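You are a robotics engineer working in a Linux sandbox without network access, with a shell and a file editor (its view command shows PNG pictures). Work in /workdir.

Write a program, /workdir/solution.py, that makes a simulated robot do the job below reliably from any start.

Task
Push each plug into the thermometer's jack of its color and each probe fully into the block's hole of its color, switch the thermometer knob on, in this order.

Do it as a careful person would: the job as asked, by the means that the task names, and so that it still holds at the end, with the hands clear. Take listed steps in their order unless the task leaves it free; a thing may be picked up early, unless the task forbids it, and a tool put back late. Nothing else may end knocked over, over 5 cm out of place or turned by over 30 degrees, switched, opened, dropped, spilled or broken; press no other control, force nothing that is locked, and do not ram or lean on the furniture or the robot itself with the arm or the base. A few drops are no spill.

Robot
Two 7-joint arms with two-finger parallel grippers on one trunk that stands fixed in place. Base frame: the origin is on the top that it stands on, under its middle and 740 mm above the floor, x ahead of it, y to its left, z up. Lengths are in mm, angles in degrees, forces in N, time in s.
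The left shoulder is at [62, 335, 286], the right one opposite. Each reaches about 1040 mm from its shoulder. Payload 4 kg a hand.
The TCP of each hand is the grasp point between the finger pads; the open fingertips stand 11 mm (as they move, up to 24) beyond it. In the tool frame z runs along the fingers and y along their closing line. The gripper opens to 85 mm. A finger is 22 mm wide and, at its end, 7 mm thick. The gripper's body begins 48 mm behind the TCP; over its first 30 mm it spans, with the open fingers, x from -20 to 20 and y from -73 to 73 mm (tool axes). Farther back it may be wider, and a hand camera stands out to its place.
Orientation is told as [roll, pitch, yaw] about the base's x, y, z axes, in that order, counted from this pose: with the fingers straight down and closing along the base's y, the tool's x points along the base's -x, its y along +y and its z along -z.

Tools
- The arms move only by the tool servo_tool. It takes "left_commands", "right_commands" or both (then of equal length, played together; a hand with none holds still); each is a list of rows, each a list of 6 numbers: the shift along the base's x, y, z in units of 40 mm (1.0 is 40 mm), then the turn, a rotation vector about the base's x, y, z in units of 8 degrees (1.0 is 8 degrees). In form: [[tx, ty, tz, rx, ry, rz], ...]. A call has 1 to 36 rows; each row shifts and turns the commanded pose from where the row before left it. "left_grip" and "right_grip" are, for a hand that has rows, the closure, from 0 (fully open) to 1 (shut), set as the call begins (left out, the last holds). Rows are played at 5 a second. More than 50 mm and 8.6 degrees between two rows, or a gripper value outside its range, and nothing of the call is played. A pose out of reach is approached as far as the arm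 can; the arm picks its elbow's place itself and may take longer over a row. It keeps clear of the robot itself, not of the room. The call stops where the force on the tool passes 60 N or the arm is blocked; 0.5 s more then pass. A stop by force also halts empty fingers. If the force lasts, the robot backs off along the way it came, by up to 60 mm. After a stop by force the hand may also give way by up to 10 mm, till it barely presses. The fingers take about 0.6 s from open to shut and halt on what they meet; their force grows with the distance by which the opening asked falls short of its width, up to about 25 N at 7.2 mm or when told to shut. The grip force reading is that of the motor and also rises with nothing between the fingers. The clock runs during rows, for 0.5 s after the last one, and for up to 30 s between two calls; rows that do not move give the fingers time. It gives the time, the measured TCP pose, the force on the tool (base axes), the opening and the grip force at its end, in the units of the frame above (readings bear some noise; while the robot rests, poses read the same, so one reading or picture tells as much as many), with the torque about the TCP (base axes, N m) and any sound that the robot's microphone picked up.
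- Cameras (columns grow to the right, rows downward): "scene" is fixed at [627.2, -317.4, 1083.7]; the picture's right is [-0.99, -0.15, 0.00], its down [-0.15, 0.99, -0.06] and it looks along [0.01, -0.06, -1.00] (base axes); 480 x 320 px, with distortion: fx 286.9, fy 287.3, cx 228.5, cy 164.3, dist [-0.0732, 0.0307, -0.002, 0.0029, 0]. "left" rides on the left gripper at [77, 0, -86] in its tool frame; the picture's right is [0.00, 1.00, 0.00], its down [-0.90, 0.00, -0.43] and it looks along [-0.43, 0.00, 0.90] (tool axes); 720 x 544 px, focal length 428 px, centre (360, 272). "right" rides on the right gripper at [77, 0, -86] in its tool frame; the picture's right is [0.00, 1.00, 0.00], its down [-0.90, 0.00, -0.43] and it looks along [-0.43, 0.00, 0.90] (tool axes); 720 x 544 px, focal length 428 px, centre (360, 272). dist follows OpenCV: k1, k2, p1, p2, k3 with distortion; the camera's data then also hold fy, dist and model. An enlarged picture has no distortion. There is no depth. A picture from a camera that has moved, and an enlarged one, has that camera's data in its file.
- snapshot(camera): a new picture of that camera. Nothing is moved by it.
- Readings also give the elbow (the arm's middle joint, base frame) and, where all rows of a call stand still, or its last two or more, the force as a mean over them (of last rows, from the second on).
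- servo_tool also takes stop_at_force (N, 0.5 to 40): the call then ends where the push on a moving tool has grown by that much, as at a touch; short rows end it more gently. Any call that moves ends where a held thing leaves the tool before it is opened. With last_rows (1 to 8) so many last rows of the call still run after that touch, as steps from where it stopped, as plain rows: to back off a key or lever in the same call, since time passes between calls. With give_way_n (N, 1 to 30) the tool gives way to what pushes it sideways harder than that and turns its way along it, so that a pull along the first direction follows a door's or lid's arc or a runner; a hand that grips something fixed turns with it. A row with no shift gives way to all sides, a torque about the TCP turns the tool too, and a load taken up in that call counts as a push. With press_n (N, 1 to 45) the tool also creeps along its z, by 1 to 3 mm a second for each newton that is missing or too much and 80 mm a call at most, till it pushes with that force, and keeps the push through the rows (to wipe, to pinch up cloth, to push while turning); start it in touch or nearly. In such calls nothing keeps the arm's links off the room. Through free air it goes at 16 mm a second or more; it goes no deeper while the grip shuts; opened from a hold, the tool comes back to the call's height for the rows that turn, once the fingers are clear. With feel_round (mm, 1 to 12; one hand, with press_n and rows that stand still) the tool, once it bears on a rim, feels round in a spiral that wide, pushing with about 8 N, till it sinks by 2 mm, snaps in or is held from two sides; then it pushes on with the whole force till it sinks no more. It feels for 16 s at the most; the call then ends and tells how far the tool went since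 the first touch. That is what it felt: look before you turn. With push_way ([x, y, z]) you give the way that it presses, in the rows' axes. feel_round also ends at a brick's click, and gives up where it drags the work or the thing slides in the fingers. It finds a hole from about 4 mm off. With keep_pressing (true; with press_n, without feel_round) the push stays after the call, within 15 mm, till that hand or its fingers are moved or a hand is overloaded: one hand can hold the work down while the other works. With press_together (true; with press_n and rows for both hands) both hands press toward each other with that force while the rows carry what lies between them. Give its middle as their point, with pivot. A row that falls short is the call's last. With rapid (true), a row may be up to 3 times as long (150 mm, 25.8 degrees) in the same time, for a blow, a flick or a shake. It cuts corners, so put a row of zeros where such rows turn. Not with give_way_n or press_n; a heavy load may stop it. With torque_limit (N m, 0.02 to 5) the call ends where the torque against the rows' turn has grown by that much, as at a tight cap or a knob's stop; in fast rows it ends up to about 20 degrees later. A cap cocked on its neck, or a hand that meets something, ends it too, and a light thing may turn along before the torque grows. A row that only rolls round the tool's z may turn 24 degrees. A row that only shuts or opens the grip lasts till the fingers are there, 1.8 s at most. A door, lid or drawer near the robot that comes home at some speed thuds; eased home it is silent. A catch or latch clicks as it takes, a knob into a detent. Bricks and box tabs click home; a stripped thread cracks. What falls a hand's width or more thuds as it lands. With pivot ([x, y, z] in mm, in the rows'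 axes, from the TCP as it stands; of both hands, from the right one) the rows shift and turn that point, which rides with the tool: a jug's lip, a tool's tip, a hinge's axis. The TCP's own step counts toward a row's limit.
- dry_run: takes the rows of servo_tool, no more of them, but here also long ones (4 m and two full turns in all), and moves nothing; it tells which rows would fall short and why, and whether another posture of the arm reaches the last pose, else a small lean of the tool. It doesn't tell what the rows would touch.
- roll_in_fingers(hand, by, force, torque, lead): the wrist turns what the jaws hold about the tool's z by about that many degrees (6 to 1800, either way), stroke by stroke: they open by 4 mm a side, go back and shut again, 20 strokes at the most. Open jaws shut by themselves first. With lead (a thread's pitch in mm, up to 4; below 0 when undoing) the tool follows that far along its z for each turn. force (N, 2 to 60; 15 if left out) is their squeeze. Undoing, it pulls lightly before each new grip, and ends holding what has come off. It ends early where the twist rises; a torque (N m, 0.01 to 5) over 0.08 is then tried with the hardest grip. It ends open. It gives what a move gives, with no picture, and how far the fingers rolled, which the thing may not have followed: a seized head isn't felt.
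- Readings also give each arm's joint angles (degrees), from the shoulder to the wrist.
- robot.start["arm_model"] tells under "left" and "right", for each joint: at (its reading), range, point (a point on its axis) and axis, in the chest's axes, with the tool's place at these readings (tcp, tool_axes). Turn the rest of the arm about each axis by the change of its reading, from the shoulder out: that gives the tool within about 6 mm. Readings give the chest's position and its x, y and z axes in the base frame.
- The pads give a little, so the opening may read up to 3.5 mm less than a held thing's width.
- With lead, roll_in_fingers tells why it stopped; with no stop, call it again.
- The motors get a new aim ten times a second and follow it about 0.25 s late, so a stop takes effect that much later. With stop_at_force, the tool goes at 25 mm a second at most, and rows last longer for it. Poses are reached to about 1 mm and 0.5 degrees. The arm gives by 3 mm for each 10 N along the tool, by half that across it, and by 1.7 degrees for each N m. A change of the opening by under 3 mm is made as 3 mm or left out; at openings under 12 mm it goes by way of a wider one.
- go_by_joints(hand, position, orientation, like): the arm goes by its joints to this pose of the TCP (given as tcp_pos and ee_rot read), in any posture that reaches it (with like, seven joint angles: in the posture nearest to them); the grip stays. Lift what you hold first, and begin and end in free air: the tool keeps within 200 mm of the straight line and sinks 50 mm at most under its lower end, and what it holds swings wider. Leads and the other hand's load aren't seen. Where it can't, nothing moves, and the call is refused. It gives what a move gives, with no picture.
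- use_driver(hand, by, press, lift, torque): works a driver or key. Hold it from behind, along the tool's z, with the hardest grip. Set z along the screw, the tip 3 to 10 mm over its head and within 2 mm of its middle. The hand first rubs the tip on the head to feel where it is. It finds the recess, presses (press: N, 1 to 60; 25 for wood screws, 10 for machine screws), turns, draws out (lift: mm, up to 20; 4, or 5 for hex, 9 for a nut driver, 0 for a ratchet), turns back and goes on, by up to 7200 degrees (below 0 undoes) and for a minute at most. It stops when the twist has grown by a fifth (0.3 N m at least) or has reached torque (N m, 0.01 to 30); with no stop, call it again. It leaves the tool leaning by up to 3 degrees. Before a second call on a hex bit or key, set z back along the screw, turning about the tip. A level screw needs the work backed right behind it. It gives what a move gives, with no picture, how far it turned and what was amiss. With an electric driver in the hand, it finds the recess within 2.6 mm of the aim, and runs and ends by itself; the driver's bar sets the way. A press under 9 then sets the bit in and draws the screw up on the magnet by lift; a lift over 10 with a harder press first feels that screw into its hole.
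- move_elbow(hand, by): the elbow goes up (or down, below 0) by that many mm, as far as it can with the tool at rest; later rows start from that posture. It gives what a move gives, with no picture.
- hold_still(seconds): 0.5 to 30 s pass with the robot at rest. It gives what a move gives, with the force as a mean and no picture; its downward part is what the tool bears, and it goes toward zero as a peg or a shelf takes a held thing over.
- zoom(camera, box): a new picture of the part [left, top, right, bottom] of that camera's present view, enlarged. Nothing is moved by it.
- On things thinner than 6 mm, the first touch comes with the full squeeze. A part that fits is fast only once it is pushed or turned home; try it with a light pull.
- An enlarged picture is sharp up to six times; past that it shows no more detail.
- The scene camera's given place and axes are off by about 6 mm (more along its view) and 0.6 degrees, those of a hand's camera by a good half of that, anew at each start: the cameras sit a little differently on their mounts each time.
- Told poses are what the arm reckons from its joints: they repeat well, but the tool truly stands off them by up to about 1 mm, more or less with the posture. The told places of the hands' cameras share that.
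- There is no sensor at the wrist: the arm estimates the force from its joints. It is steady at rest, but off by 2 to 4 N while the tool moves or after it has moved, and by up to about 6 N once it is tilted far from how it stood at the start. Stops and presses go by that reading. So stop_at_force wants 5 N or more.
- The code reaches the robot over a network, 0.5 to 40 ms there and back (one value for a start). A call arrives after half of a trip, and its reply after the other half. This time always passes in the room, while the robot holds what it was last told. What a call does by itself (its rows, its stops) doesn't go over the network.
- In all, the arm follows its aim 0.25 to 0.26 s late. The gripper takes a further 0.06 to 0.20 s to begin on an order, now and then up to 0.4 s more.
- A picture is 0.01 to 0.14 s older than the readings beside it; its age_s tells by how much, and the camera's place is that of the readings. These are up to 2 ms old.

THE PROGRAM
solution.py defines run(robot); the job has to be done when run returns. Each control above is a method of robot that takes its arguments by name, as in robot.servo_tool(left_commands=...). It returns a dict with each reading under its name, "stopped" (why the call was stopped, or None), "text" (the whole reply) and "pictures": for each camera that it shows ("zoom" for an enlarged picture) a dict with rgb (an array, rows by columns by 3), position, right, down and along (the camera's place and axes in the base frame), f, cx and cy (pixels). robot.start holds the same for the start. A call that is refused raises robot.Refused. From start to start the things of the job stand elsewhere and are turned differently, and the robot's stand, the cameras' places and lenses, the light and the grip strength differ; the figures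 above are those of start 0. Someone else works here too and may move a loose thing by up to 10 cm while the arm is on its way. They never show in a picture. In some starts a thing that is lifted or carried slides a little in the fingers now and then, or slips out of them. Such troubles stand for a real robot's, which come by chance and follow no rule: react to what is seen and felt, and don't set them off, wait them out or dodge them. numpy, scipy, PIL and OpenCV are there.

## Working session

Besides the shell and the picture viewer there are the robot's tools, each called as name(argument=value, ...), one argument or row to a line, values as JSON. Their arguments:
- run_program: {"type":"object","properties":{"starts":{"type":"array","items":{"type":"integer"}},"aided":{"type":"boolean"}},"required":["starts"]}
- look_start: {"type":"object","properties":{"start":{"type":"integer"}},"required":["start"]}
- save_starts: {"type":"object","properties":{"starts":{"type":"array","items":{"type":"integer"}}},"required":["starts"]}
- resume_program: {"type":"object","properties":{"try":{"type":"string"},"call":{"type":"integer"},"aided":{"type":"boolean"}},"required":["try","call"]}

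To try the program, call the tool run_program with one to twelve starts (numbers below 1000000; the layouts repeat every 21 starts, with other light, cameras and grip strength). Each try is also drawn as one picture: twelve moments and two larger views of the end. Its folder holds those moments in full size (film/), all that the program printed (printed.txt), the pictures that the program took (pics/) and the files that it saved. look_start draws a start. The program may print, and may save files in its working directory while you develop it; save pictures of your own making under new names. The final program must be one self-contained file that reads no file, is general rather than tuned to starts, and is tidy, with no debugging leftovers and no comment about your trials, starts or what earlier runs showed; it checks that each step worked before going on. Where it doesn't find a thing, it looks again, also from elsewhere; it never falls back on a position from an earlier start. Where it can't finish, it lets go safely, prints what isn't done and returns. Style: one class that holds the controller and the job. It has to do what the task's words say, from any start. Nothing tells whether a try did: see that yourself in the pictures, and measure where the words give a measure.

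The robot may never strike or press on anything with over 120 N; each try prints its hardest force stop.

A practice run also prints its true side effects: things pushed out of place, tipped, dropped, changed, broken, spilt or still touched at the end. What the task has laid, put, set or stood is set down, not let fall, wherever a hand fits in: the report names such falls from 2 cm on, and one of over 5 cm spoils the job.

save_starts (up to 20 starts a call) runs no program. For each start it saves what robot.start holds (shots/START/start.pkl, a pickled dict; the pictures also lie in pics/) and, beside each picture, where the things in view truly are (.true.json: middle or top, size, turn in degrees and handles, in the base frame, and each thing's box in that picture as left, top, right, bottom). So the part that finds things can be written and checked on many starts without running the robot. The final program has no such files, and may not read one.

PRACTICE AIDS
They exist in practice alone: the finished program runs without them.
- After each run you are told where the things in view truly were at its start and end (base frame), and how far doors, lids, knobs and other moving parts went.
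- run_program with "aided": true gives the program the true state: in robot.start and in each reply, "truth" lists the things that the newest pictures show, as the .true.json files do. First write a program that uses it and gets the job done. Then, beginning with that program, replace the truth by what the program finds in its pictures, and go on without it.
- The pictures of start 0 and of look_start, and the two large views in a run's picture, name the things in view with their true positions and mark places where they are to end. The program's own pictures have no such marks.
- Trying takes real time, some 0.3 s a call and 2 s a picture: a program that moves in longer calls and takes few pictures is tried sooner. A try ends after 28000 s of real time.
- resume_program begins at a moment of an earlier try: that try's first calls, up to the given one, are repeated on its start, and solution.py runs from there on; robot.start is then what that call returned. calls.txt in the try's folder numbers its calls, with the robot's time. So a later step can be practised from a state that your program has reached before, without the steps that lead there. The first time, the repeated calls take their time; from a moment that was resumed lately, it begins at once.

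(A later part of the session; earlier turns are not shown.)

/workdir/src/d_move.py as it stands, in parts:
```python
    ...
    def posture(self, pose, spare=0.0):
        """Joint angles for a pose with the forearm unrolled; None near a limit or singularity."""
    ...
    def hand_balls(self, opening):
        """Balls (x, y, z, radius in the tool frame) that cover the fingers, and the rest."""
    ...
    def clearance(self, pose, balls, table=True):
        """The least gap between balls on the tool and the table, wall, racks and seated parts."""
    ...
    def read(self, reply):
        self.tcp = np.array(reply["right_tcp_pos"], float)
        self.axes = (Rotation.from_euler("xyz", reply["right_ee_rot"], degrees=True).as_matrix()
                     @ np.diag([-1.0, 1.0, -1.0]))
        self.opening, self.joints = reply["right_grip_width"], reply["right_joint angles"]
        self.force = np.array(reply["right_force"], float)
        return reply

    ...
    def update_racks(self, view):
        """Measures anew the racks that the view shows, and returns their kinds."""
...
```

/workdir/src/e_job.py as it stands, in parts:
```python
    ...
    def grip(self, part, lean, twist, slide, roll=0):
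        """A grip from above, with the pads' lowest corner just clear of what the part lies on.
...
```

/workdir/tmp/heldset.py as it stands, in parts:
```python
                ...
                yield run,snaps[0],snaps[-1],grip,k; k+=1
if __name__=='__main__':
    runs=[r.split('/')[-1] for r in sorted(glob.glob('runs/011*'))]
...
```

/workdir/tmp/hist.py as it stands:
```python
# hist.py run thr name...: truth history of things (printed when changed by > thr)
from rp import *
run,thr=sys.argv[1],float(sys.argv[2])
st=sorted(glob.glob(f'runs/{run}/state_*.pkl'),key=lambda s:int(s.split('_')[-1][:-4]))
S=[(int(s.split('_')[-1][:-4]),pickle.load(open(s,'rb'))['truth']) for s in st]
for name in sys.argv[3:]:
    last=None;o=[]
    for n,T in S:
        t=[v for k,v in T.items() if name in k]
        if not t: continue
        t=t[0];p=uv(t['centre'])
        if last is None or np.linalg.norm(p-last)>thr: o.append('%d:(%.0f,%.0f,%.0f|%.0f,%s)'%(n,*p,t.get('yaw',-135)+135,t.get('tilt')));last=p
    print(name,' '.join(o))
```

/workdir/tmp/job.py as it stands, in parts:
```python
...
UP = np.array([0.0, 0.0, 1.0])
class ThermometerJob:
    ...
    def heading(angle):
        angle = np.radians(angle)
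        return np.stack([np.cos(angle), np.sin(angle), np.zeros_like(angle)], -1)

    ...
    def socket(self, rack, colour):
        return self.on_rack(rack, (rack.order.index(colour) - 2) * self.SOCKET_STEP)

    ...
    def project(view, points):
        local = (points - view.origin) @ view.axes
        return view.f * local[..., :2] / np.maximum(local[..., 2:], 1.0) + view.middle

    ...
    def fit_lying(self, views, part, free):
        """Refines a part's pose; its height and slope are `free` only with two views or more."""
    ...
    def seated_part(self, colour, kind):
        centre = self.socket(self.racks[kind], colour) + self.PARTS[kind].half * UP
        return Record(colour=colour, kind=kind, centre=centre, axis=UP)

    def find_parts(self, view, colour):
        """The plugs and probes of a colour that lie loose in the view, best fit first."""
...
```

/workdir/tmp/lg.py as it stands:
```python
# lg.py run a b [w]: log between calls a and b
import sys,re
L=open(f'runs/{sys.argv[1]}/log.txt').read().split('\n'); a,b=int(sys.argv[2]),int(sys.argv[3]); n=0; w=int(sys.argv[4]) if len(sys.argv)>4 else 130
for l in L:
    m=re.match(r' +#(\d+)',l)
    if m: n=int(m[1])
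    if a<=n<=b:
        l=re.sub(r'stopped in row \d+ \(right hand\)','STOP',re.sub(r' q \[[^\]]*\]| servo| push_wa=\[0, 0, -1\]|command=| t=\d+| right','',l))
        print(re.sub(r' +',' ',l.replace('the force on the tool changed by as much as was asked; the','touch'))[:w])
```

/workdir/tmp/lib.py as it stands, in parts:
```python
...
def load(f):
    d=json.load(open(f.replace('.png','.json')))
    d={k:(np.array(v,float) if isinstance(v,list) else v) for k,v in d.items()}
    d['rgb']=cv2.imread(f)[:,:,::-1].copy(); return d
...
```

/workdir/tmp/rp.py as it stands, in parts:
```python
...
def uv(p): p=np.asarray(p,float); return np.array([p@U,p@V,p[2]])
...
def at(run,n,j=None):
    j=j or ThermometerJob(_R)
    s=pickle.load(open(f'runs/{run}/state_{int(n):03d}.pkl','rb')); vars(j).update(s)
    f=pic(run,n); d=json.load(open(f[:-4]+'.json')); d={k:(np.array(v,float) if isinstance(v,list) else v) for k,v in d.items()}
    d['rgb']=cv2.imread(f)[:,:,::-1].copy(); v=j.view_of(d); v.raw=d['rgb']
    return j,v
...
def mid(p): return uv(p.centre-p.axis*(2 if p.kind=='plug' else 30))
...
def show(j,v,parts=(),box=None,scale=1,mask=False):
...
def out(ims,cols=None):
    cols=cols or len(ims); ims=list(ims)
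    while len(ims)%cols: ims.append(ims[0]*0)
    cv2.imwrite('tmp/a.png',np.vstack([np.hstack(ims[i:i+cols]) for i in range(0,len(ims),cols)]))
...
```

```bash
cd /workdir && cat > tmp/t32.py <<'E'
import re,glob,pickle,sys
for run in sorted(glob.glob(f'runs/{sys.argv[1]}_*')):
    L=open(run+'/log.txt').read().split('\n'); out={'plug':[],'probe':[]}; z=[];zero=None
    for i,l in enumerate(L):
        m=re.match(r'< fit_held <(\w+) (\w+)',l)
        if m: col,kind=m[1],m[2]; z=[]; zero=None
        m=re.match(r' +#(\d+) t=\S+ servo (.*?)\[ *(\S+) +(\S+) +(\S+?) *\] q',l.replace('push_wa=[0, 0, -1]',''))
        if m:
            z.append((m[2],float(m[5])))
            if 'press_n=4' in m[2]: end=z[-1][1]; end0=z[-2][1]
        if l.startswith('< enter'):
            k=[a for a in range(len(z)) if 'stop_at' in z[a][0]]
            zero=z[0][1]-15
        m=re.match(r' +#(\d+) snap',l)
        if m: n=int(m[1])
        if l.startswith('< standing_out') and zero:
            t=pickle.load(open(f'{run}/state_{n:03d}.pkl','rb'))['truth'][col+' '+kind]['centre'][2]-(46 if kind=='plug' else 70)
            pin=14 if kind=='plug' else 70
            out[kind].append('%s%.1f/%s'%('*%d*'%t if t else '',end-zero+pin,l.split()[-1][:4]))
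    print(run[9:],' '.join(out['plug']),'||',' '.join(out['probe']))
E
python3 tmp/t32.py 016
```

```text
start0 0.1/0.50 -2.4/0.75 0.1/0.75 -0.2/0.75 || 
start1 -1.3/0.50 0.0/0.75 -2.2/1.00 -2.1/0.00 -0.3/0.50 || -5.0/-1.0 -0.3/0.25 -0.9/0.25
start10 *5*-5.3/9.75 *5*-5.3/4.75 1.0/7.75 10.7/None -0.1/-0.2 0.4/-0.5 -0.2/0.50 -0.5/-0.5 || *3*0.8/2.00 -3.3/-0.2 -1.3/0.00 -2.0/-0.7 -3.6/0.00
start12 -0.9/0.50 -0.7/0.75 -2.7/0.00 -1.1/1.00 || 
start14 -1.8/0.50 -2.2/0.00 -2.2/0.50 -1.0/0.50 -1.8/0.25 || -0.6/-0.5 -2.8/0.25 -1.5/0.00 -0.5/0.50
start16 -0.4/None 0.0/-0.2 -0.1/0.25 -4.1/-0.5 -0.4/-0.2 || 0.9/-2.2 -4.9/-1.5 -3.7/-1.2 -3.0/-1.0 0.9/-0.5
start17 0.9/-0.7 -1.0/0.50 -1.8/0.25 -1.4/0.50 -1.2/0.75 || 0.1/0.00 0.5/-0.7 *2*3.6/4.00 *2*3.6/3.00 *2*3.4/2.50 *2*3.5/2.00 *5*3.2/6.25 *5*3.2/5.25 *4*1.7/4.25 *3*1.4/3.50 0.3/-0.2
start19 -0.4/0.00 -0.5/0.25 0.5/0.25 -2.3/2.25 -1.3/1.00 || -0.3/-1.0 -1.8/-0.5 *3*-4.1/-1.2 *3*-4.1/3.25 -0.0/0.75 -0.5/0.25 0.5/0.50
start3 -1.5/0.75 -1.3/1.25 -4.4/0.25 -4.8/0.75 1.4/1.00 || -1.4/0.25 -1.8/0.25 *70*62.3/66.5 *93*62.3/None
start4 2.5/0.75 0.1/0.75 1.5/0.50 0.3/1.25 1.4/0.75 || -0.4/-0.5 1.7/0.25 *4*3.1/4.75 *3*3.7/3.00 *3*2.8/3.25 2.3/0.25
start8 -5.9/2.25 -1.1/0.50 -2.3/0.25 -1.6/1.50 *9*1.0/None *11*2.8/0.25 *9*2.8/None || 
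start9 -1.8/0.75 -0.4/0.50 -2.0/-0.5 -0.7/0.25 *13*6.3/14.7 *-6*6.3/None || 
```

```bash
cd /workdir && cat > tmp/outset.py <<'E'
from rp import *
def cases(pat):
    for run in sorted(glob.glob(f'runs/{pat}')):
        L=open(run+'/log.txt').read().split('\n'); run=run[5:]
        for i,l in enumerate(L):
            m=re.match(r'< fit_held <(\w+) (\w+)',l)
            if m: col,kind=m[1],m[2]
            m=re.match(r' +#(\d+) snap',l)
            if m: n=int(m[1])
            if l.startswith('< standing_out') and 'press_n' not in L[i-2]:
                t=pickle.load(open(f'runs/{run}/state_{n:03d}.pkl','rb'))['truth'][col+' '+kind]['centre'][2]-(46 if kind=='plug' else 70)
                yield run,n,col,kind,t,l.split()[-1]
if __name__=='__main__':
    ims=[]
    for run,n,col,kind,t,o in cases('016_*'):
        if o=='None' and t==0 or o!='None' and abs(float(o)-t)>0.99:
            j,v=at(run,n); seen=j.update_racks(v); p=j.seated_part(col,kind); p.centre=p.centre+t*UP
            x,y=j.project(v,p.centre).astype(int); im=show(j,v,[p],(x-55,max(y-80,0),x+55,max(y-80,0)+150),2)
            c=j.project(v,j.socket(j.racks[kind],col)+14*j.heading(np.arange(0,360,10)))
            for a in c: cv2.circle(im,tuple(((a+.5-(x-55,max(y-80,0)))*2).astype(int)),1,(255,255,0),-1)
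            cv2.putText(im,f'{run[9:]}:{n} {t} {o} {kind in seen}',(3,12),0,0.45,(0,255,255),1); ims.append(im)
    out(ims,6)
E
python3 tmp/outset.py
```

```text
(no output)
```

View /workdir/tmp/a.png

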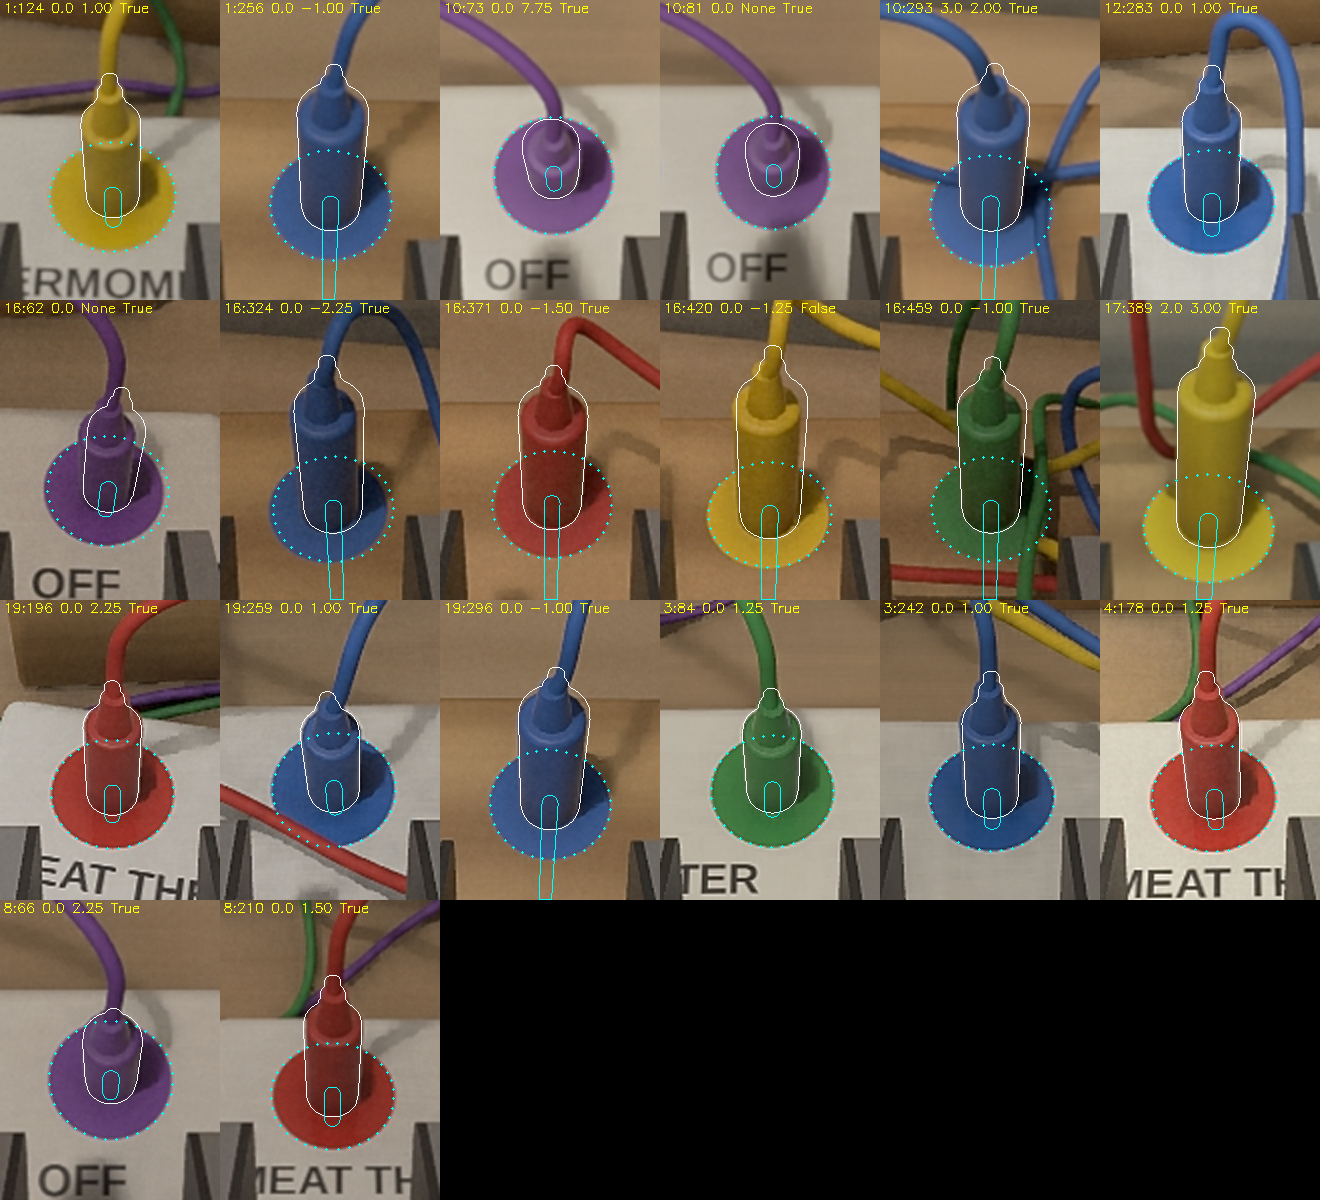

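```bash
cd /workdir && cat > tmp/ev.py <<'E'
# ev.py run a b: event lines only
import sys,re
L=open(f'runs/{sys.argv[1]}/log.txt').read().split('\n'); a,b=int(sys.argv[2]),int(sys.argv[3]); n=0; o=[]
for l in L:
    m=re.match(r' +#(\d+)',l)
    if m: n=int(m[1])
    if a<=n<=b:
        l=re.sub(r' +',' ',l)
        if 'heard' in l: o.append('%d %s'%(n,l.split('heard: ')[1]))
        if re.match(r'> (install|pick|lay_down|tow|switch|clear|pull)|!!|< (inspect|fit_held|enter|standing|find_knob)',l):
            l=re.sub(r'<view \d+>|cost -1|^[<>] |c=|[()]','',l); o.append(('\n' if l.startswith('install') else '')+'%d %s'%(n,l))
        if len(sys.argv)>4 and l.startswith(' truth'): o.append(l[l.index('tilt'):])
print(' | '.join(o))
E
python3 tmp/ev.py 016_start8 211 300 t; python3 tmp/ev.py 016_start9 185 262 t; python3 tmp/ev.py 016_start10 14 82 t
```

```text
211 install blue,plug | 218 inspect <blue plug [1068.6 259.9 6. ] hd=120 sl=0 m=0.06>, | tilt 90 err [-1.7 0.1 -0. ] | 218 tow blue,plug | 220 inspect <blue probe [1035.8 234.1 7. ] hd=119 sl=-0 m=0.04>, | tilt 90 err [-0.6 -0.1 0. ] | tilt 90 err [-0.6 -0.2 -0. ] | 223 pick <blue probe [1035.8 234. 7. ] hd=119 sl=-0 m=0.05>,<grip -45 -50 0 r0 > | 228 lay_down  | 238 inspect <blue plug [1095.1 251.3 6. ] hd=-149 sl=-0 m=0.05>, | tilt 90 err [-1.3 -0.1 0. ] | tilt 90 err [-1.3 0.2 -0. ] | 241 pick <blue plug [1095.2 251.6 6. ] hd=-150 sl=0 m=0.09>,<grip -45 180 0 r0 > | 246 lay_down  | 252 inspect <blue plug [587.9 59.2 6. ] hd=-6 sl=-0 m=0.06>, | tilt 90 err [ 0.4 -0. 0. ] | tilt 90 err [ 0.3 0.4 -0.3] | 255 pick <blue plug [587.8 59.6 5.4] hd=-5 sl=-9 m=0.15>,<grip 33 0 6 r0 > | 265 fit_held <blue plug [745.6 200. 81.2] hd=-89 sl=80 m=10.04> | tilt 9 err [-0.4 1.6 -4.8] | 267 fit_held <blue plug [746.9 198.2 84.7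] hd=-93 sl=87 m=9.20> | tilt 1 err [ 0.2 1.7 -5.3] | 271 enter True | 281 standing_out None | 287 fit_held <blue plug [746.8 189.6 86.4] hd=87 sl=81 m=44.80> | tilt 35 err [ 0.1 -3. -8.6] | 289 fit_held <blue plug [740.3 196.2 86.8] hd=174 sl=89 m=88.91> | tilt 25 err [-0.7 -1.7 -7.2] | 293 enter True
186 lay_down  | 196 inspect <blue plug [679.3 63.8 6. ] hd=-16 sl=-0 m=0.16>, | tilt 81 err [-0. -0.7 -2. ] | tilt 81 err [-0.3 -0.8 -2. ] | 199 pick <blue plug [679. 63.7 6. ] hd=-17 sl=-0 m=0.30>,<grip 33 0 6 r0 > | 209 fit_held <blue plug [742.6 203.9 80.7] hd=-85 sl=79 m=8.13> | tilt 9 err [-0.6 2.7 -5.3] | 211 fit_held <blue plug [741.9 205.3 86.3] hd=-86 sl=84 m=7.58> | tilt 1 err [-0.6 3.3 -5.7] | 215 enter True | 225 standing_out 14.75 | 229 standing_out None | 230 !! seat it does not go home | 
230 install blue,plug | 235 inspect <blue plug [710.7 205.2 40. ] hd=157 sl=-0 m=0.11>, | tilt 90 err [-0.3 -0.7 -0. ] | 238 !! hover it no longer lies where it was seen | 
238 install blue,plug | 243 inspect <blue plug [710.5 205.3 40. ] hd=157 sl=-0 m=0.13>, | tilt 90 err [-0.4 -0.6 0. ] | 246 !! hover it no longer lies where it was seen | 
246 install blue,plug | 251 inspect <blue plug [710.6 205.1 40. ] hd=157 sl=-0 m=0.13>, | tilt 90 err [-0.3 -0.8 0. ] | 254 !! hover it no longer lies where it was seen | 
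254 install blue,plug | 259 inspect <blue plug [710.7 204.9 40. ] hd=157 sl=-0 m=0.12>, | tilt 90 err [-0.2 -1. 0. ] | 262 !! hover it no longer lies where it was seen | 
262 install blue,plug

15 install purple,plug | 20 inspect <purple plug [554.3 129.5 6. ] hd=97 sl=0 m=0.06>, | tilt 90 err [ 0.9 0.9 -0. ] | tilt 90 err [ 1. 1. -0.] | 23 pick <purple plug [554.5 129.6 6. ] hd=97 sl=0 m=0.08>,<grip 20 0 0 r-12 > | 28 lay_down  | 34 inspect <purple plug [774.2 60.1 6. ] hd=148 sl=0 m=0.06>, | tilt 76 err [ 0.9 -0.3 -3. ] | tilt 76 err [ 1. -0.3 -3. ] | 37 pick <purple plug [774.2 60.1 6. ] hd=149 sl=0 m=0.20>,<grip 33 0 6 r0 > | 46 fit_held <purple plug [779.6 203.8 77.6] hd=-88 sl=77 m=21.50> | tilt 13 err [-0.4 4.1 -9.3] | 48 fit_held <purple plug [778.4 204.1 85.9] hd=-68 sl=90 m=11.56> | tilt 1 err [ 0.5 1.9 -11.1] | 52 enter True | 55 standing_out 9.75 | 59 standing_out 4.75 | 67 snap | 73 standing_out 7.75 | 81 standing_out None | 
82 install green,plug
```

```bash
cd /workdir && python3 tmp/pv.py 016_start8 1.0 6 252 254 263 265 267 281 016_start9:196 198 207 209 211 225 016_start10:34 36 44 46 48 55 crop=245,190,475,430; grep -h -A1 '^< fit_held <[a-z]* plug' runs/016_*/log.txt | grep truth | sed 's/.*err//' | awk '{gsub(/[][]/,""); printf "%s ", $3}'
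```

```text
0.6 1.2 2.5 2.1 1. -0.5 1.1 -2.7 0.3 -9.3 -11.1 -0.1 -0.1 -0.5 -1. 0.1 -0.1 -1.5 -1.1 -0.9 -1.6 -0.4 -1.4 -0.9 -0.1 -0.8 -1.2 -3.8 -4.5 0.8 0.2 -0.3 -0.2 -1.1 -0.5 -1.4 -0.5 -0.2 -3.1 -4.3 -2. -1.2 -2.1 -4.9 -4.8 -5.5 -6.2 0.2 1.5 0.6 0.4 0.8 0.9 -6.9 -7.7 -1. -1.5 -2.3 -4.8 -5.3 -8.6 -7.2 -1.6 -1.3 0.5 -0.5 -5.3 -5.7 Traceback (most recent call last):
  File "/workdir/tmp/pv.py", line 13, in <module>
    im=cv2.imread(pic(run,n))
                  ~~~^^^^^^^
  File "/workdir/tmp/pv.py", line 6, in pic
    k=[int(s.split('_')[-1][:-4]) for s in st].index(int(n)); return ps[k-len(st)]
ValueError: 254 is not in list
```

View /workdir/tmp/a.png

```text
The path /workdir/tmp/a.png does not exist. Please provide a valid path.
```

```bash
cd /workdir && sed -i "s/k=\[int(s.split('_')\[-1\]\[:-4\]) for s in st\].index(int(n)); return/k=max(i for i,s in enumerate(st) if int(s.split('_')[-1][:-4])<=int(n)); return/" tmp/pv.py && python3 tmp/pv.py 016_start8 1.0 6 252 255 263 265 267 281 016_start9:196 199 207 209 211 225 016_start10:34 37 44 46 48 55 crop=245,190,475,430
```

```text
(no output)
```

View /workdir/tmp/a.png

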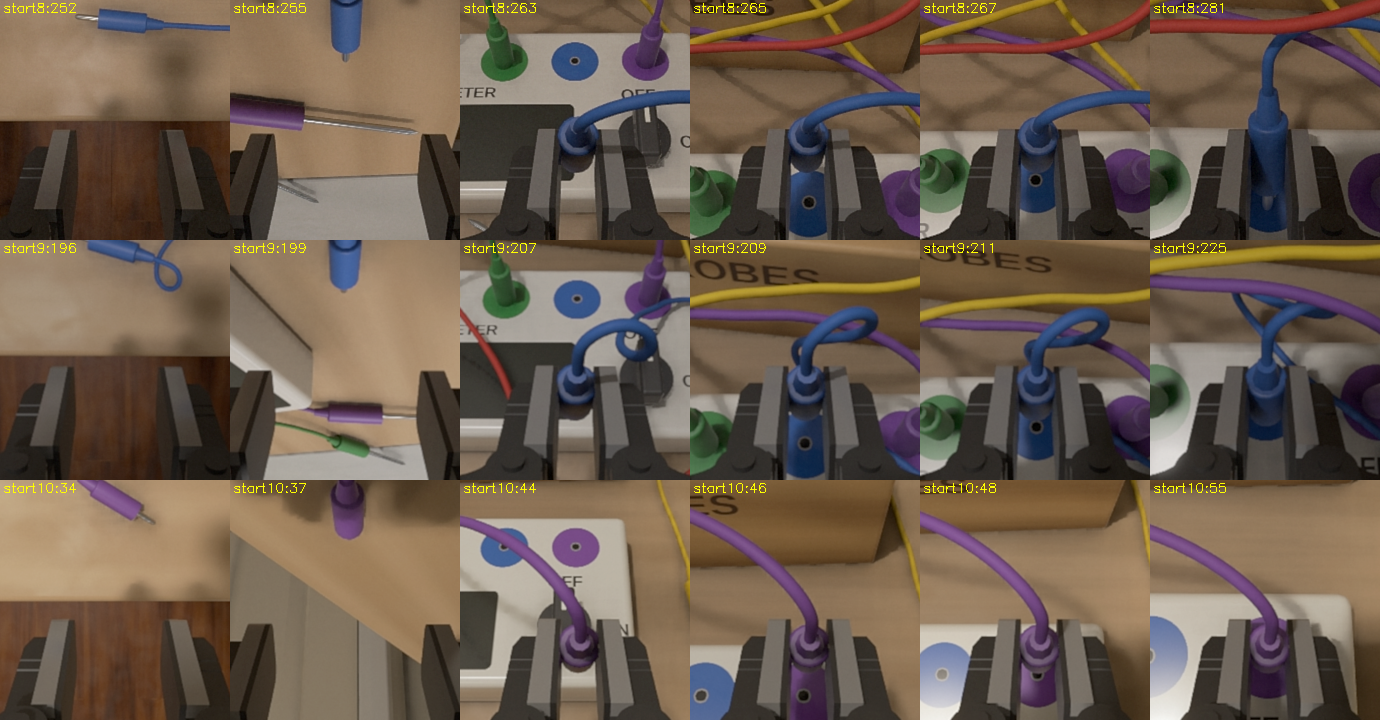

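```bash
cd /workdir && python3 tmp/ev.py 016_start3 243 600 | cut -c1-1100; python3 tmp/ev.py 016_start14 225 300 t | cut -c1-900; python3 tmp/ev.py 016_start19 297 421 t | cut -c1-1500;  python3 tmp/ev.py 016_start1 318 345 t | cut -c1-500
```

```text
243 install blue,probe | 250 inspect <blue probe [979.2 214. 7. ] hd=176 sl=-0 m=0.06>, | 253 pick <blue probe [979.4 213.8 7. ] hd=175 sl=-0 m=0.10>,<grip 33 0 7 r0 > | 262 fit_held <blue probe [765.4 294.8 194.2] hd=177 sl=89 m=119.52> | 262 !! seat it does not sit well in the fingers | 262 lay_down  | 
266 install blue,probe | 274 inspect <blue probe [758.2 51.5 7. ] hd=-8 sl=-0 m=0.13>, | 277 pick <blue probe [757.8 51.9 7. ] hd=-8 sl=-0 m=0.18>,<grip 33 0 -7 r0 > | 286 fit_held <blue probe [764.9 294.6 193.9] hd=84 sl=89 m=105.94> | 286 !! seat it does not sit well in the fingers | 286 lay_down  | 
290 install red,probe | 298 inspect <red probe [857. 169.8 7. ] hd=99 sl=0 m=0.06>, | 301 pick <red probe [856.9 169.9 7. ] hd=99 sl=0 m=0.07>,<grip 0 0 -9 r0 > | 306 lay_down  | 312 inspect <red probe [684.6 54.8 7. ] hd=-2 sl=0 m=0.05>, | 315 pick <red probe [684.7 55.3 7. ] hd=-1 sl=0 m=0.12>,<grip 33 -20 -7 r0 > | 321 !! pick the fingers did not close on it alone | 
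321 install red,probe | 326 inspect <red probe [683.4 55.8 7. ] hd=-20 sl=-0 m=0.05>, | 329 pick <red probe [684. 55.8 8.6] hd=-20 sl=4 m=0.11>,<grip 33 -20 0 r0 > | 335 !! pick the fingers did not close on it alone | 
335 install yellow,probe | 342 inspect <yellow probe [841.2 221.5 7. ] hd=88 sl=0 m=0.07>, | 345 pick <yellow probe [841. 221.3 7. ] hd=87 sl=0 m=0.09>,<grip 0 0 0 r0 > | 350 lay_down  | 356 inspect <yellow probe [474.7 84.9 7. ] hd=-20 sl=0 m=0.07>, | 359 pick <yellow probe [475. 85.3 7. ] hd=-20 sl=0 m=0.13>,<grip 38 0 7 r0 > | 369 fit_held <yellow probe [681.7 301.1 193. ] hd=-58 sl=89 m=62.70> | 373 enter True | 377 snap | 383 standing_out 0.25 | 
384 install green,probe | 389 inspect <green probe [422.2 158.5 7. ] hd=21 sl=-0 m=0.06>, | 392 pick <green probe [421.9 158.9 7. ] hd=21 sl=-0 m=0.13>,<grip 33 0 7 r0 > | 402 fit_held <green probe [724. 298.4 192.5] hd=-155 sl=89 m=82.50> | 406 enter True | 408 snap | 414 standing_out 0.25 | 
415 install purple,probe | 420 inspect <purple probe [508.6 164.1 7. ] hd=41 sl=-0 m=0.06>, | 423 pick <purple probe [508.2 164.5 6.9] hd=41 sl=0 m=0.13>,<grip 33 0 7 r0 > | 432 fit_held <purple probe [807. 291.1 195.1] hd=-174 sl=90 m=93.87> | 432 !! seat it does not sit well in the fingers | 432 lay_down  | 
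436 install purple,probe | 441 inspect <purple probe [519. 106. 7.] hd=135 sl=0 m=0.06>, | 444 pick <purple probe [519.3 105.6 7. ] hd=135 sl=-0 m=0.09>,<grip 33 0 7 r0 > | 453 fit_held <purple probe [807.1 292.1 195.4] hd=-135 sl=89 m=92.09> | 453 !! seat it does not sit well in the fingers | 453 lay_down  | 
457 install blue,probe | 506 !! inspect it is not to be seen | 
506 install blue,probe | 555 !! inspect it is not to be seen | 
555 install red,probe | 560 inspect <red probe [678.1 50.8 7. ] hd=-39 sl=0 m=0.06>, | 563 pick <red probe [677.6 52.1 4.2] hd=-38 sl=-7 m=0.14>,<grip 33 0 7 r0 > | 573 fit_held <red probe [638.3 303.7 185.5] hd=-94 sl=84 m=110.82> | 573 !! seat it does not sit well in the fingers | 573 lay_down  | 
577 install red,probe | 585 inspect <red probe [761.8 53.8 7. ] hd=4 sl=0 m=0.14>, | 591 pick <red probe [761.4 54.1 6.9] hd=5 sl=-10 m=0.24>,<grip 23 0 7 r0 >
233 fit_held <blue plug [752.7 192.3 83.1] hd=-61 sl=89 m=11.58> | tilt 1 err [ 1.1 0.7 -0.9] | 237 enter True | 238 snap | 244 standing_out 0.25 | 
245 install blue,probe | 250 inspect <blue probe [950.7 161.1 7. ] hd=-77 sl=0 m=0.06>, | tilt 90 err [ 0.6 -0.6 -0. ] | tilt 90 err [ 0.8 -0.6 -0.1] | 253 pick <blue probe [950.6 161.1 7. ] hd=-77 sl=0 m=0.13>,<grip 33 -10 7 r0 > | 262 fit_held <blue probe [767.1 280.7 193.1] hd=30 sl=88 m=16.98> | tilt 2 err [-0.3 0.3 -0.9] | 267 enter True | 271 snap | 277 standing_out -0.50 | 
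278 install red,probe | 285 inspect <red probe [834.4 184.9 7. ] hd=94 sl=0 m=0.24>, | tilt 91 err [-3.5 0.8 -4. ] | 285 tow red,probe | 285 !! tow there is no way to grip it | 
285 install red,probe | 292 inspect <red probe [834.8 184.5 7. ] hd=94 sl=0 m=0.23>, | tilt 91 err [-2.9 0.5 -4. ] | 292 tow red,probe | 292 !! tow there is no way to grip it | 
292 install yellow,probe | 297 inspect <yellow probe [886.6 87.6 7. ] hd=151 sl=-0 m=0.06>, | tilt 90 err [ 0.1 -1. -0. ] | tilt 90 err [-0.3 -0.9 -0.1] | 300 pick <yellow probe [886.3 87.9 6.9] hd=151 sl=0 m=0.07>,<grip 28 0 7 r0 >

297 install red,probe | 302 inspect <red probe [884. 156.6 7. ] hd=112 sl=0 m=0.05>, | tilt 90 err [-0.2 -0. -0. ] | tilt 90 err [-0.2 -0. -0. ] | 305 pick <red probe [884. 156.6 7. ] hd=111 sl=0 m=0.06>,<grip 0 0 0 r0 > | 310 lay_down  | 316 inspect <red probe [699.2 58.3 7. ] hd=10 sl=0 m=0.06>, | tilt 87 err [-0.7 -0.5 1. ] | tilt 87 err [-0.8 -0.3 1. ] | 319 pick <red probe [699.1 58.3 7. ] hd=9 sl=0 m=0.08>,<grip 0 0 -9 r0 > | 325 lay_down  | 331 inspect <red probe [698.3 59.6 7. ] hd=7 sl=0 m=0.06>, | tilt 86 err [-0.4 -0.8 1. ] | tilt 86 err [-0.5 -0.4 1. ] | 334 pick <red probe [698.2 59.8 7. ] hd=7 sl=0 m=0.08>,<grip 0 0 -9 r0 > | 340 lay_down  | 346 inspect <red probe [694.9 58.8 7. ] hd=7 sl=0 m=0.06>, | tilt 86 err [-1. -0. 1.] | tilt 86 err [-0.9 0.1 1. ] | 349 pick <red probe [695. 58.7 7. ] hd=7 sl=0 m=0.08>,<grip 0 0 -9 r0 > | 354 lay_down  | 358 !! install it does not come to lie well | 
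358 install red,probe | 363 inspect <red probe [693.7 58.8 7. ] hd=6 sl=-0 m=0.06>, | tilt 86 err [-0.1 -0.3 1. ] | tilt 86 err [ 0.1 -0. 0.9] | 366 pick <red probe [693.9 58.9 7. ] hd=6 sl=0 m=0.09>,<grip 0 0 0 r0 > | 371 lay_down  | 377 inspect <red probe [642.1 71.5 7. ] hd=-7 sl=0 m=0.07>, | tilt 90 err [-0.1 0.3 -0. ] | tilt 90 err [-0.1 0.5 -0.1] | 380 pick <red probe [642.1 71.6 6.9] hd=-7 sl=0 m=0.10>,<grip 20 0 -35 r0 > | 386 lay_down  | 393 inspect <red probe [618.5 78.1 7. ] hd=133 sl=0 m=0.07>, | tilt 90 err [-0.4 -0.6 -0. ] | tilt 90 err [-0.3 -0.5 -0. ] | 396 pick <red probe [618.6 78.1 7. ] hd=133 sl=0 m=0.07>,<grip -20 0 0 r0 > | 402 lay_down  | 408 inspect <red probe [564. 84.4 7. ] hd=88 sl=0 m=0.07>, | tilt 90 err [-0.5 -0. -0. ] | tilt 90 err [-0.5 -0.3 -0.1] | 411 pick <red probe [564.1 84.1 7. ] hd=88 sl=0 m=0.12>,<grip 33 0 0 r0 > | 421 fit_held <red probe [640.4 274.8 192.9] hd=45 sl=90 m=16.71> | tilt 1 err [ 0.4 1.1 -2.1]
324 inspect <yellow probe [845.8 213.5 7. ] hd=97 sl=0 m=0.09>, | tilt 90 err [ 0. 0.5 -0. ] | 324 tow yellow,probe | 324 !! tow there is no way to grip it | 
324 install yellow,probe | 331 inspect <yellow probe [846. 213.6 7. ] hd=97 sl=0 m=0.09>, | tilt 90 err [ 0.4 0.7 -0. ] | 331 tow yellow,probe | 331 !! tow there is no way to grip it | 
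331 install green,probe | 336 inspect <green probe [465.1 212.9 7. ] hd=1 sl=-0 m=0.06>, | tilt 90 err [ 0.2 -0.3 -0. ] | tilt 90 err [ 0.3 -0.1 -0.1] | 339 pick <green probe [465.2 213.2 6.9] hd=1 sl=0 m=0.11>,<grip 33 0 7 r0 >
```

```bash
cd /workdir && python3 tmp/pv.py 016_start3 0.62 4 260 262 290 312 321 016_start14:285 016_start1:324 016_start19:316 crop=80,0,640,440; python3 tmp/lg.py 016_start3 316 320 100
```

```text
 #316 3 grip=0.61 [684.1 52.7 81.6] F [-0.4 -1.3 -1.1] w 33.1 
 #317 3 [682.9 53.1 43.2] F [ 0.4 -1.3 -1.1] w 33.1 
 #318 7 stop_at=6 [683.2 53.5 25.7] F [-0.9 -0.4 3.2] w 33.1 
 #319 4 grip=1.0 [684.3 52.8 26.6] F [-0.6 -1.6 5.3] w 16.9 
 #320 3 grip=0.61 [684.4 52.7 26.6] F [-0.5 0. -0.3] w 33.5 
```

View /workdir/tmp/a.png

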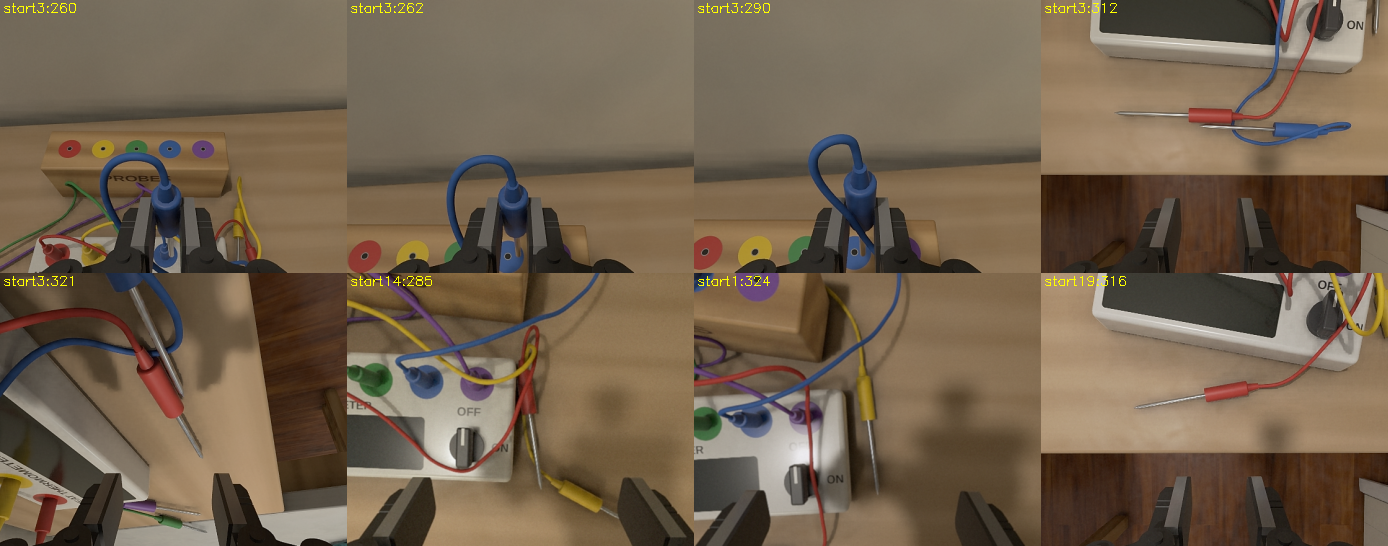

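```bash
cd /workdir && cat > tmp/t33.py <<'E'
from rp import *
j,v=at('016_start19',316); j.update_racks(v)
p=[p for p in j.find_parts(v,'red') if p.kind=='probe'][0]
for lean in (33,23):
    g=j.grip(p,lean,0,7); f,b=j.hand_balls(g.opening); print(j.posture(g.pose,6),j.posture((g.pose[0]+55*UP,g.pose[1]),6),j.clearance(g.pose,b),j.clearance((g.pose[0]+3*UP,g.pose[1]),f,False))
    print(b[np.argmin([j.clearance(g.pose,x[None]) for x in b])])
E
python3 tmp/t33.py; python3 tmp/pv.py 016_start4 0.62 6 246 248 281 283 016_start10:278 280 309 311 353 355 016_start17:321 323 016_start19:279 281 419 421 464 466 crop=180,70,540,470
```

```text
[-23.9  68.6 -10.4  51.3   0.   92.1 -18. ] [-24.2  64.3 -11.3  50.4   0.   97.3 -19. ] -2.4216341117865596 8.988495485944156
[  0.  -21.5  -8.4  12. ]
[-22.7  59.9  -8.   66.6   0.   75.7 -18.1] [-22.9  55.4  -8.8  65.2   0.   81.6 -18.8] -1.2825791860409765 9.68991293696321
[  0.  -21.5  -8.4  12. ]
```

View /workdir/tmp/a.png

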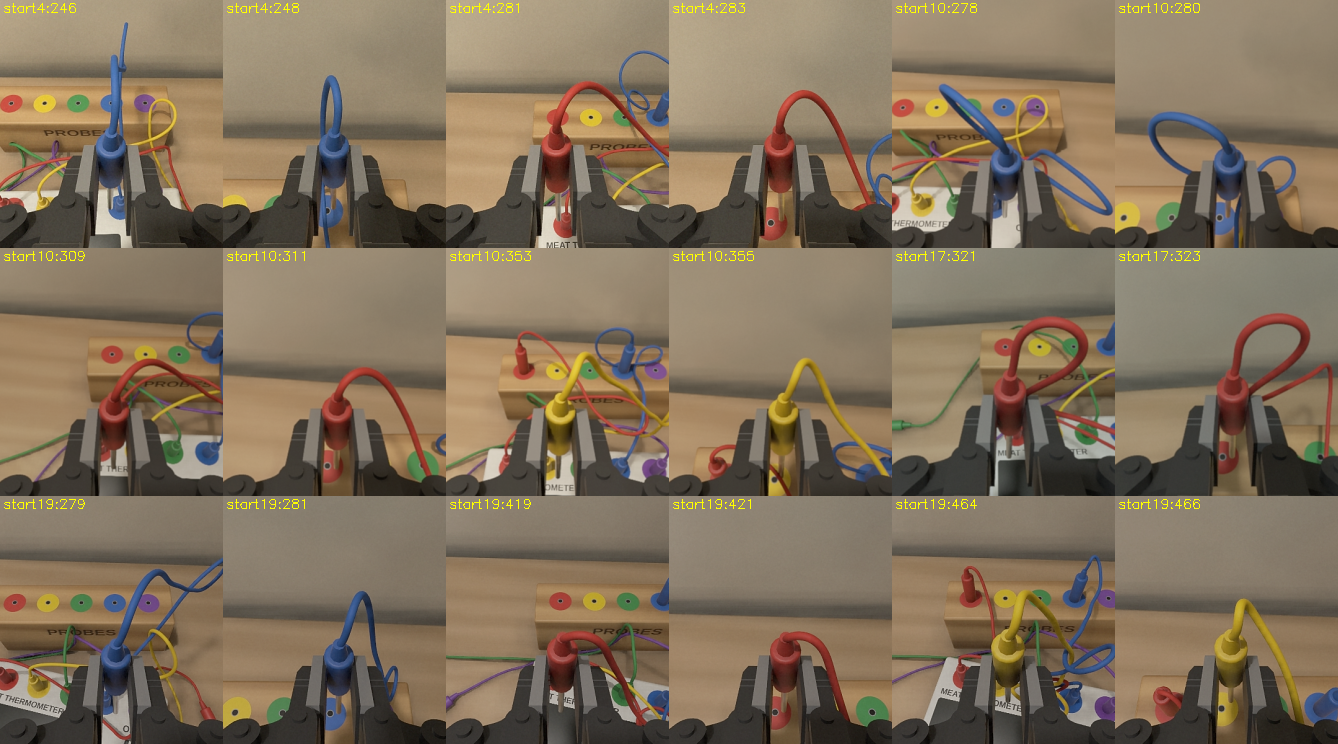

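```bash
cd /workdir && cat > tmp/t34.py <<'E'
import re,glob,pickle,sys,numpy as np
from rp import uv
for run in sorted(glob.glob(f'runs/{sys.argv[1]}_*')):
    st=sorted(glob.glob(run+'/state_*.pkl'),key=lambda s:int(s.split('_')[-1][:-4])); prev=None; o=[]
    for f in st:
        s=pickle.load(open(f,'rb')); n=int(f.split('_')[-1][:-4])
        if prev and n-prev[0]<=4 and not s['held'] and not prev[1]['held']:
            for k,t in s['truth'].items():
                p=prev[1]['truth'].get(k)
                if p and 'lead' not in k and 'knob' not in k:
                    d=np.linalg.norm(np.array(t['centre'])-p['centre'])
                    if d>12 and n<24: o.append('%d %s %.0f'%(n,k,d))
        prev=n,s
    print(run[9:],o,open(run+'/log.txt').read().count('left the tool'),set(re.findall(r'stopped in row \d+ \(right hand\): ([a-z ]{12,40})',open(run+'/log.txt').read())),set(re.findall(r'heard: (.*)',open(run+'/log.txt').read())))
E
python3 tmp/t34.py 016 | cut -c1-250; python3 tmp/hist.py 016_start12 3 'meat thermometer' 2>&1 | tail -8 | cut -c1-200
```

```text
start0 [] 0 {'the force on the tool changed by as much'} {'snap'}
start1 [] 0 {'the force on the tool changed by as much'} {'snap'}
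start10 [] 0 {'the force on the tool changed by as much', 'it sank and bears again'} {'snap'}
start12 [] 0 {'the force on the tool changed by as much', 'it sank and bears again'} {'snap'}
start14 [] 0 {'the force on the tool changed by as much'} {'snap'}
start16 [] 0 {'the force on the tool changed by as much', 'it sank and bears again'} {'snap'}
start17 [] 4 {'the force on the tool changed by as much', 'the held thing left the tool'} {'snap'}
start19 [] 0 {'the force on the tool changed by as much'} {'snap'}
start3 [] 1 {'the force on the tool changed by as much', 'the held thing left the tool'} {'snap', 'thud'}
start4 [] 0 {'the force on the tool changed by as much'} {'snap'}
start8 [] 0 {'the force on the tool changed by as much', 'it sank and bears again'} {'snap'}
start9 [] 0 {'the force on the tool changed by as much'} {'snap'}
meat thermometer 
```

```bash
cd /workdir && for s in 17 3; do grep -B2 -A1 -E 'left the tool|thud' runs/016_start$s/log.txt | sed -E 's/ q \[[^]]*\]//; s/ +/ /g; s/push_wa=\[0, 0, -1\]//; s/stopped in row//' | cut -c1-150 | head -14; done; python3 - <<'E'
import sys; sys.path.insert(0,'tmp')
from rp import *
for n in sorted(int(f.split('_')[-1][:-4]) for f in glob.glob('runs/016_start12/state_*.pkl')):
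    s=pickle.load(open(f'runs/016_start12/state_{n:03d}.pkl','rb'))
    if 'plug' in s['racks'] and n%3==0: r=s['racks']['plug']; print(n,uv(r.centre)[:2],round(r.yaw+45),end='; ')
E
```

```text
 #314 t=541 servo command=23 [606.1 148.8 231.3] F [-1.4 -1.7 -0.4] w 13.2 
 #315 snapshot right
 #316 t=542 servo command=11 [605.4 155.1 230.9] F [-7.4 -2.7 0.1] w 12.9  2 (right hand): the held thing left the tool; the commanded pose is now the
> unwind ([605.4 155.1 230.9],[[ 0.4 0.6 0.6]
--
 #317 t=543 servo command=1 [605.9 155.1 230.9] F [-2.1 -0.9 0.2] w 13.2 
 #318 t=545 go_by hand=right positio=[537.7, -318.4, 230.9] orienta=[-0.30000000000000676, 57.000000000000014, -139.9] like=[-79.16317371454747, 49.37
 #319 t=546 servo command=11 [613.5 208. 231.6] F [-1.4 -1.7 -0.5] w 12.9  4 (right hand): the held thing left the tool; the commanded pose is now the
> unwind ([613.5 208. 231.6],[[ 0.4 0.6 0.6]
 [ 0.4 -0.8 0.5]
 [ 0.8 -0. -0.5]])
 #320 t=547 servo command=1 [613.6 208.2 231.5] F [-1.1 -1.1 -0.7] w 13.2  1 (right hand): the held thing left the tool; the commanded pose is now the
 #321 t=548 go_by hand=right positio=[580.9, -286.7, 231.6] orienta=[-0.2000000000000003, 56.9, -139.8] like=[-68.38965954875943, 47.97472864135824, -
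--
 #624 t=1103 servo command=3 grip=0.0 [625.4 199. 246.9] F [ 1. 2.4 -0.5] w 85.3 
> sweep (((purple,probe)))
 #625 t=1105 servo command=8 [614.3 89.1 346.5] F [-1.8 -0.1 0.6] w 85.3 heard: thud
 #626 snapshot right
--
 #776 t=1361 servo command=1 [649. 68. 26.9] F [-0.9 -0.1 1.1] w 25.2 
 #777 t=1363 servo command=4 grip=1.0 [649. 68. 26.9] F [-0.8 0.2 0.9] w 13.7 
 #778 t=1364 servo command=4 [648.1 68.2 66.2] F [-2.3 -0.4 -0.4] w 13.7  4 (right hand): the held thing left the tool; the commanded pose is now the
> lay_down ()
9 [707.4 206.9] -8; 15 [705.3 204.6] -8; 54 [704.6 204.4] -8; 66 [704.2 204.6] -8; 102 [704.6 204.1] -8; 105 [704.6 204.1] -8; 114 [704.6 204.1] -8; 132 [704.4 203.7] -8; 171 [704.5 204.2] -8; 174 [704.5 204.2] -8; 177 [704.5 204.2] -8; 189 [704.5 204.2] -8; 192 [704.5 204.2] -8; 213 [704.5 204.2] -8; 231 [705.5 204.2] -8; 234 [705.5 204.2] -8; 258 [705.5 204.2] -8; 270 [704.6 204.1] -8; 312 [704.7 204.1] -8; 315 [704.7 204.1] -8; 318 [704.7 204.1] -8; 339 [704.9 204.2] -8; 342 [704.9 204.2] -8; 345 [704.9 204.2] -8; 366 [704.9 204.1] -8; 369 [704.9 204.1] -8; 372 [704.9 204.1] -8; 
```

```bash
cd /workdir && cat > tmp/hovset.py <<'E'
from rp import *
import time
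def cases(pat):
    for run in sorted(glob.glob(f'runs/{pat}')):
        L=open(run+'/log.txt').read().split('\n'); run=run[5:]
        for i,l in enumerate(L):
            m=re.match(r'> hover \(<(\w+) (\w+).*<view (\d+)>',l)
            if m:
                n=[re.match(r' +#(\d+) snap',k) for k in L[i+1:i+5]]; n=[k for k in n if k]
                if n: yield run,m[1],m[2],int(m[3]),int(n[0][1])
if __name__=='__main__':
  flat=[]
  for k,(run,c,kind,a,b) in enumerate(cases('016_*')):
    t=pickle.load(open(f'runs/{run}/state_{b:03d}.pkl','rb'))['truth'][c+' '+kind]
    odd=abs(t['tilt']-90)>5 or t['centre'][2]>8
    if not odd and k%5: continue
    j,v=at(run,a); ps=[p for p in j.find_parts(v,c) if p.kind==kind]; j,w=at(run,b,j)
    if not ps: continue
    f=j.fit_lying([v,w],ps[0],True); g=j.fit_lying([v,w],ps[0],False); e=mid(f)-uv(t['centre']); sl=np.degrees(np.arcsin(f.axis[2]))
    if odd: print(run[9:],b,c,kind,'true z',t['centre'][2],'sl',90-t['tilt'],'fit sl %.0f'%sl,e,'m %.2f flat %.2f'%(f.misfit,g.misfit))
    else: flat.append('%.0f/%.1f/%.2f'%(sl,f.centre[2]-ps[0].centre[2],g.misfit-f.misfit))
  print(*flat)
E
python3 tmp/hovset.py
```

```text
10 37 purple plug true z 9.0 sl 14 fit sl -5 [ 0.8 -0.2 -3.8] m 0.23 flat 0.20
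14 410 red probe true z 39.0 sl 39 fit sl -1 [ 1.6 -4.8  4.4] m 0.52 flat 0.60
14 418 red probe true z 39.0 sl 39 fit sl 0 [ 1.8 -5.1  4. ] m 0.53 flat 0.62
14 426 red probe true z 39.0 sl 39 fit sl 0 [ 2.  -4.9  3.5] m 0.52 flat 0.56
14 434 red probe true z 39.0 sl 39 fit sl 0 [ 1.9 -5.   3.8] m 0.56 flat 0.63
17 360 yellow probe true z 9.0 sl 7 fit sl 10 [ 0.9  0.3 -1.4] m 0.13 flat 0.30
19 221 blue plug true z 9.0 sl 14 fit sl 14 [-0.4 -0.6 -0.4] m 0.08 flat 0.13
19 236 blue plug true z 8.0 sl 10 fit sl 10 [-0.3 -0.8 -0.1] m 0.14 flat 0.25
3 277 blue probe true z 9.0 sl -2 fit sl -6 [-1.1  0.1  0.2] m 0.19 flat 0.18
3 588 red probe true z 11.0 sl -2 fit sl -9 [-0.8 -0.7  0.3] m 0.23 flat 0.23
3 591 red probe true z 11.0 sl -2 fit sl -10 [-0.6 -0.7  1. ] m 0.24 flat 0.25
8 43 purple plug true z 8.0 sl 10 fit sl -5 [-0.2 -0.2 -2.3] m 0.18 flat 0.16
9 199 blue plug true z 8.0 sl 9 fit sl 5 [ 0.1 -1.  -0.8] m 0.23 flat 0.30
9 238 blue plug true z 40.0 sl 0 fit sl -2 [-0.4 -0.5 -1.4] m 0.51 flat 0.53
9 246 blue plug true z 40.0 sl 0 fit sl -6 [-0.7 -0.7  0.3] m 0.49 flat 0.47
9 254 blue plug true z 40.0 sl 0 fit sl -5 [-0.6 -0.7  0.5] m 0.48 flat 0.46
9 262 blue plug true z 40.0 sl 0 fit sl -7 [-0.6 -0.9  0.9] m 0.48 flat 0.45
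9 270 blue plug true z 40.0 sl 0 fit sl -2 [-0.4 -0.4 -1.2] m 0.54 flat 0.55
-1/-0.8/-0.01 -7/-1.9/0.01 -2/-0.9/-0.01 2/0.2/0.01 0/-1.2/0.01 -1/0.0/-0.00 -1/-1.5/0.01 1/-0.4/0.01 2/-0.1/0.00 7/-0.9/-0.00 -7/-2.0/-0.01 1/0.1/0.00 4/-4.2/0.00 -1/-1.5/0.00 2/-0.6/-0.00 -5/-1.1/-0.02 -7/-1.5/-0.00 3/-0.7/-0.00 -3/-0.2/-0.00 -0/2.2/0.01 2/-0.0/0.01 -3/-0.3/-0.01 -0/1.4/-0.00 4/-0.2/0.01 2/-2.0/0.00 -6/-0.7/-0.02 -9/-1.7/-0.02 3/1.5/0.02 4/1.6/0.02 -1/0.5/0.00 -12/-1.3/-0.09 -9/-0.4/0.07 2/-0.3/0.00 2/-0.5/0.01 -0/2.1/-0.00 -5/-0.8/-0.01
```

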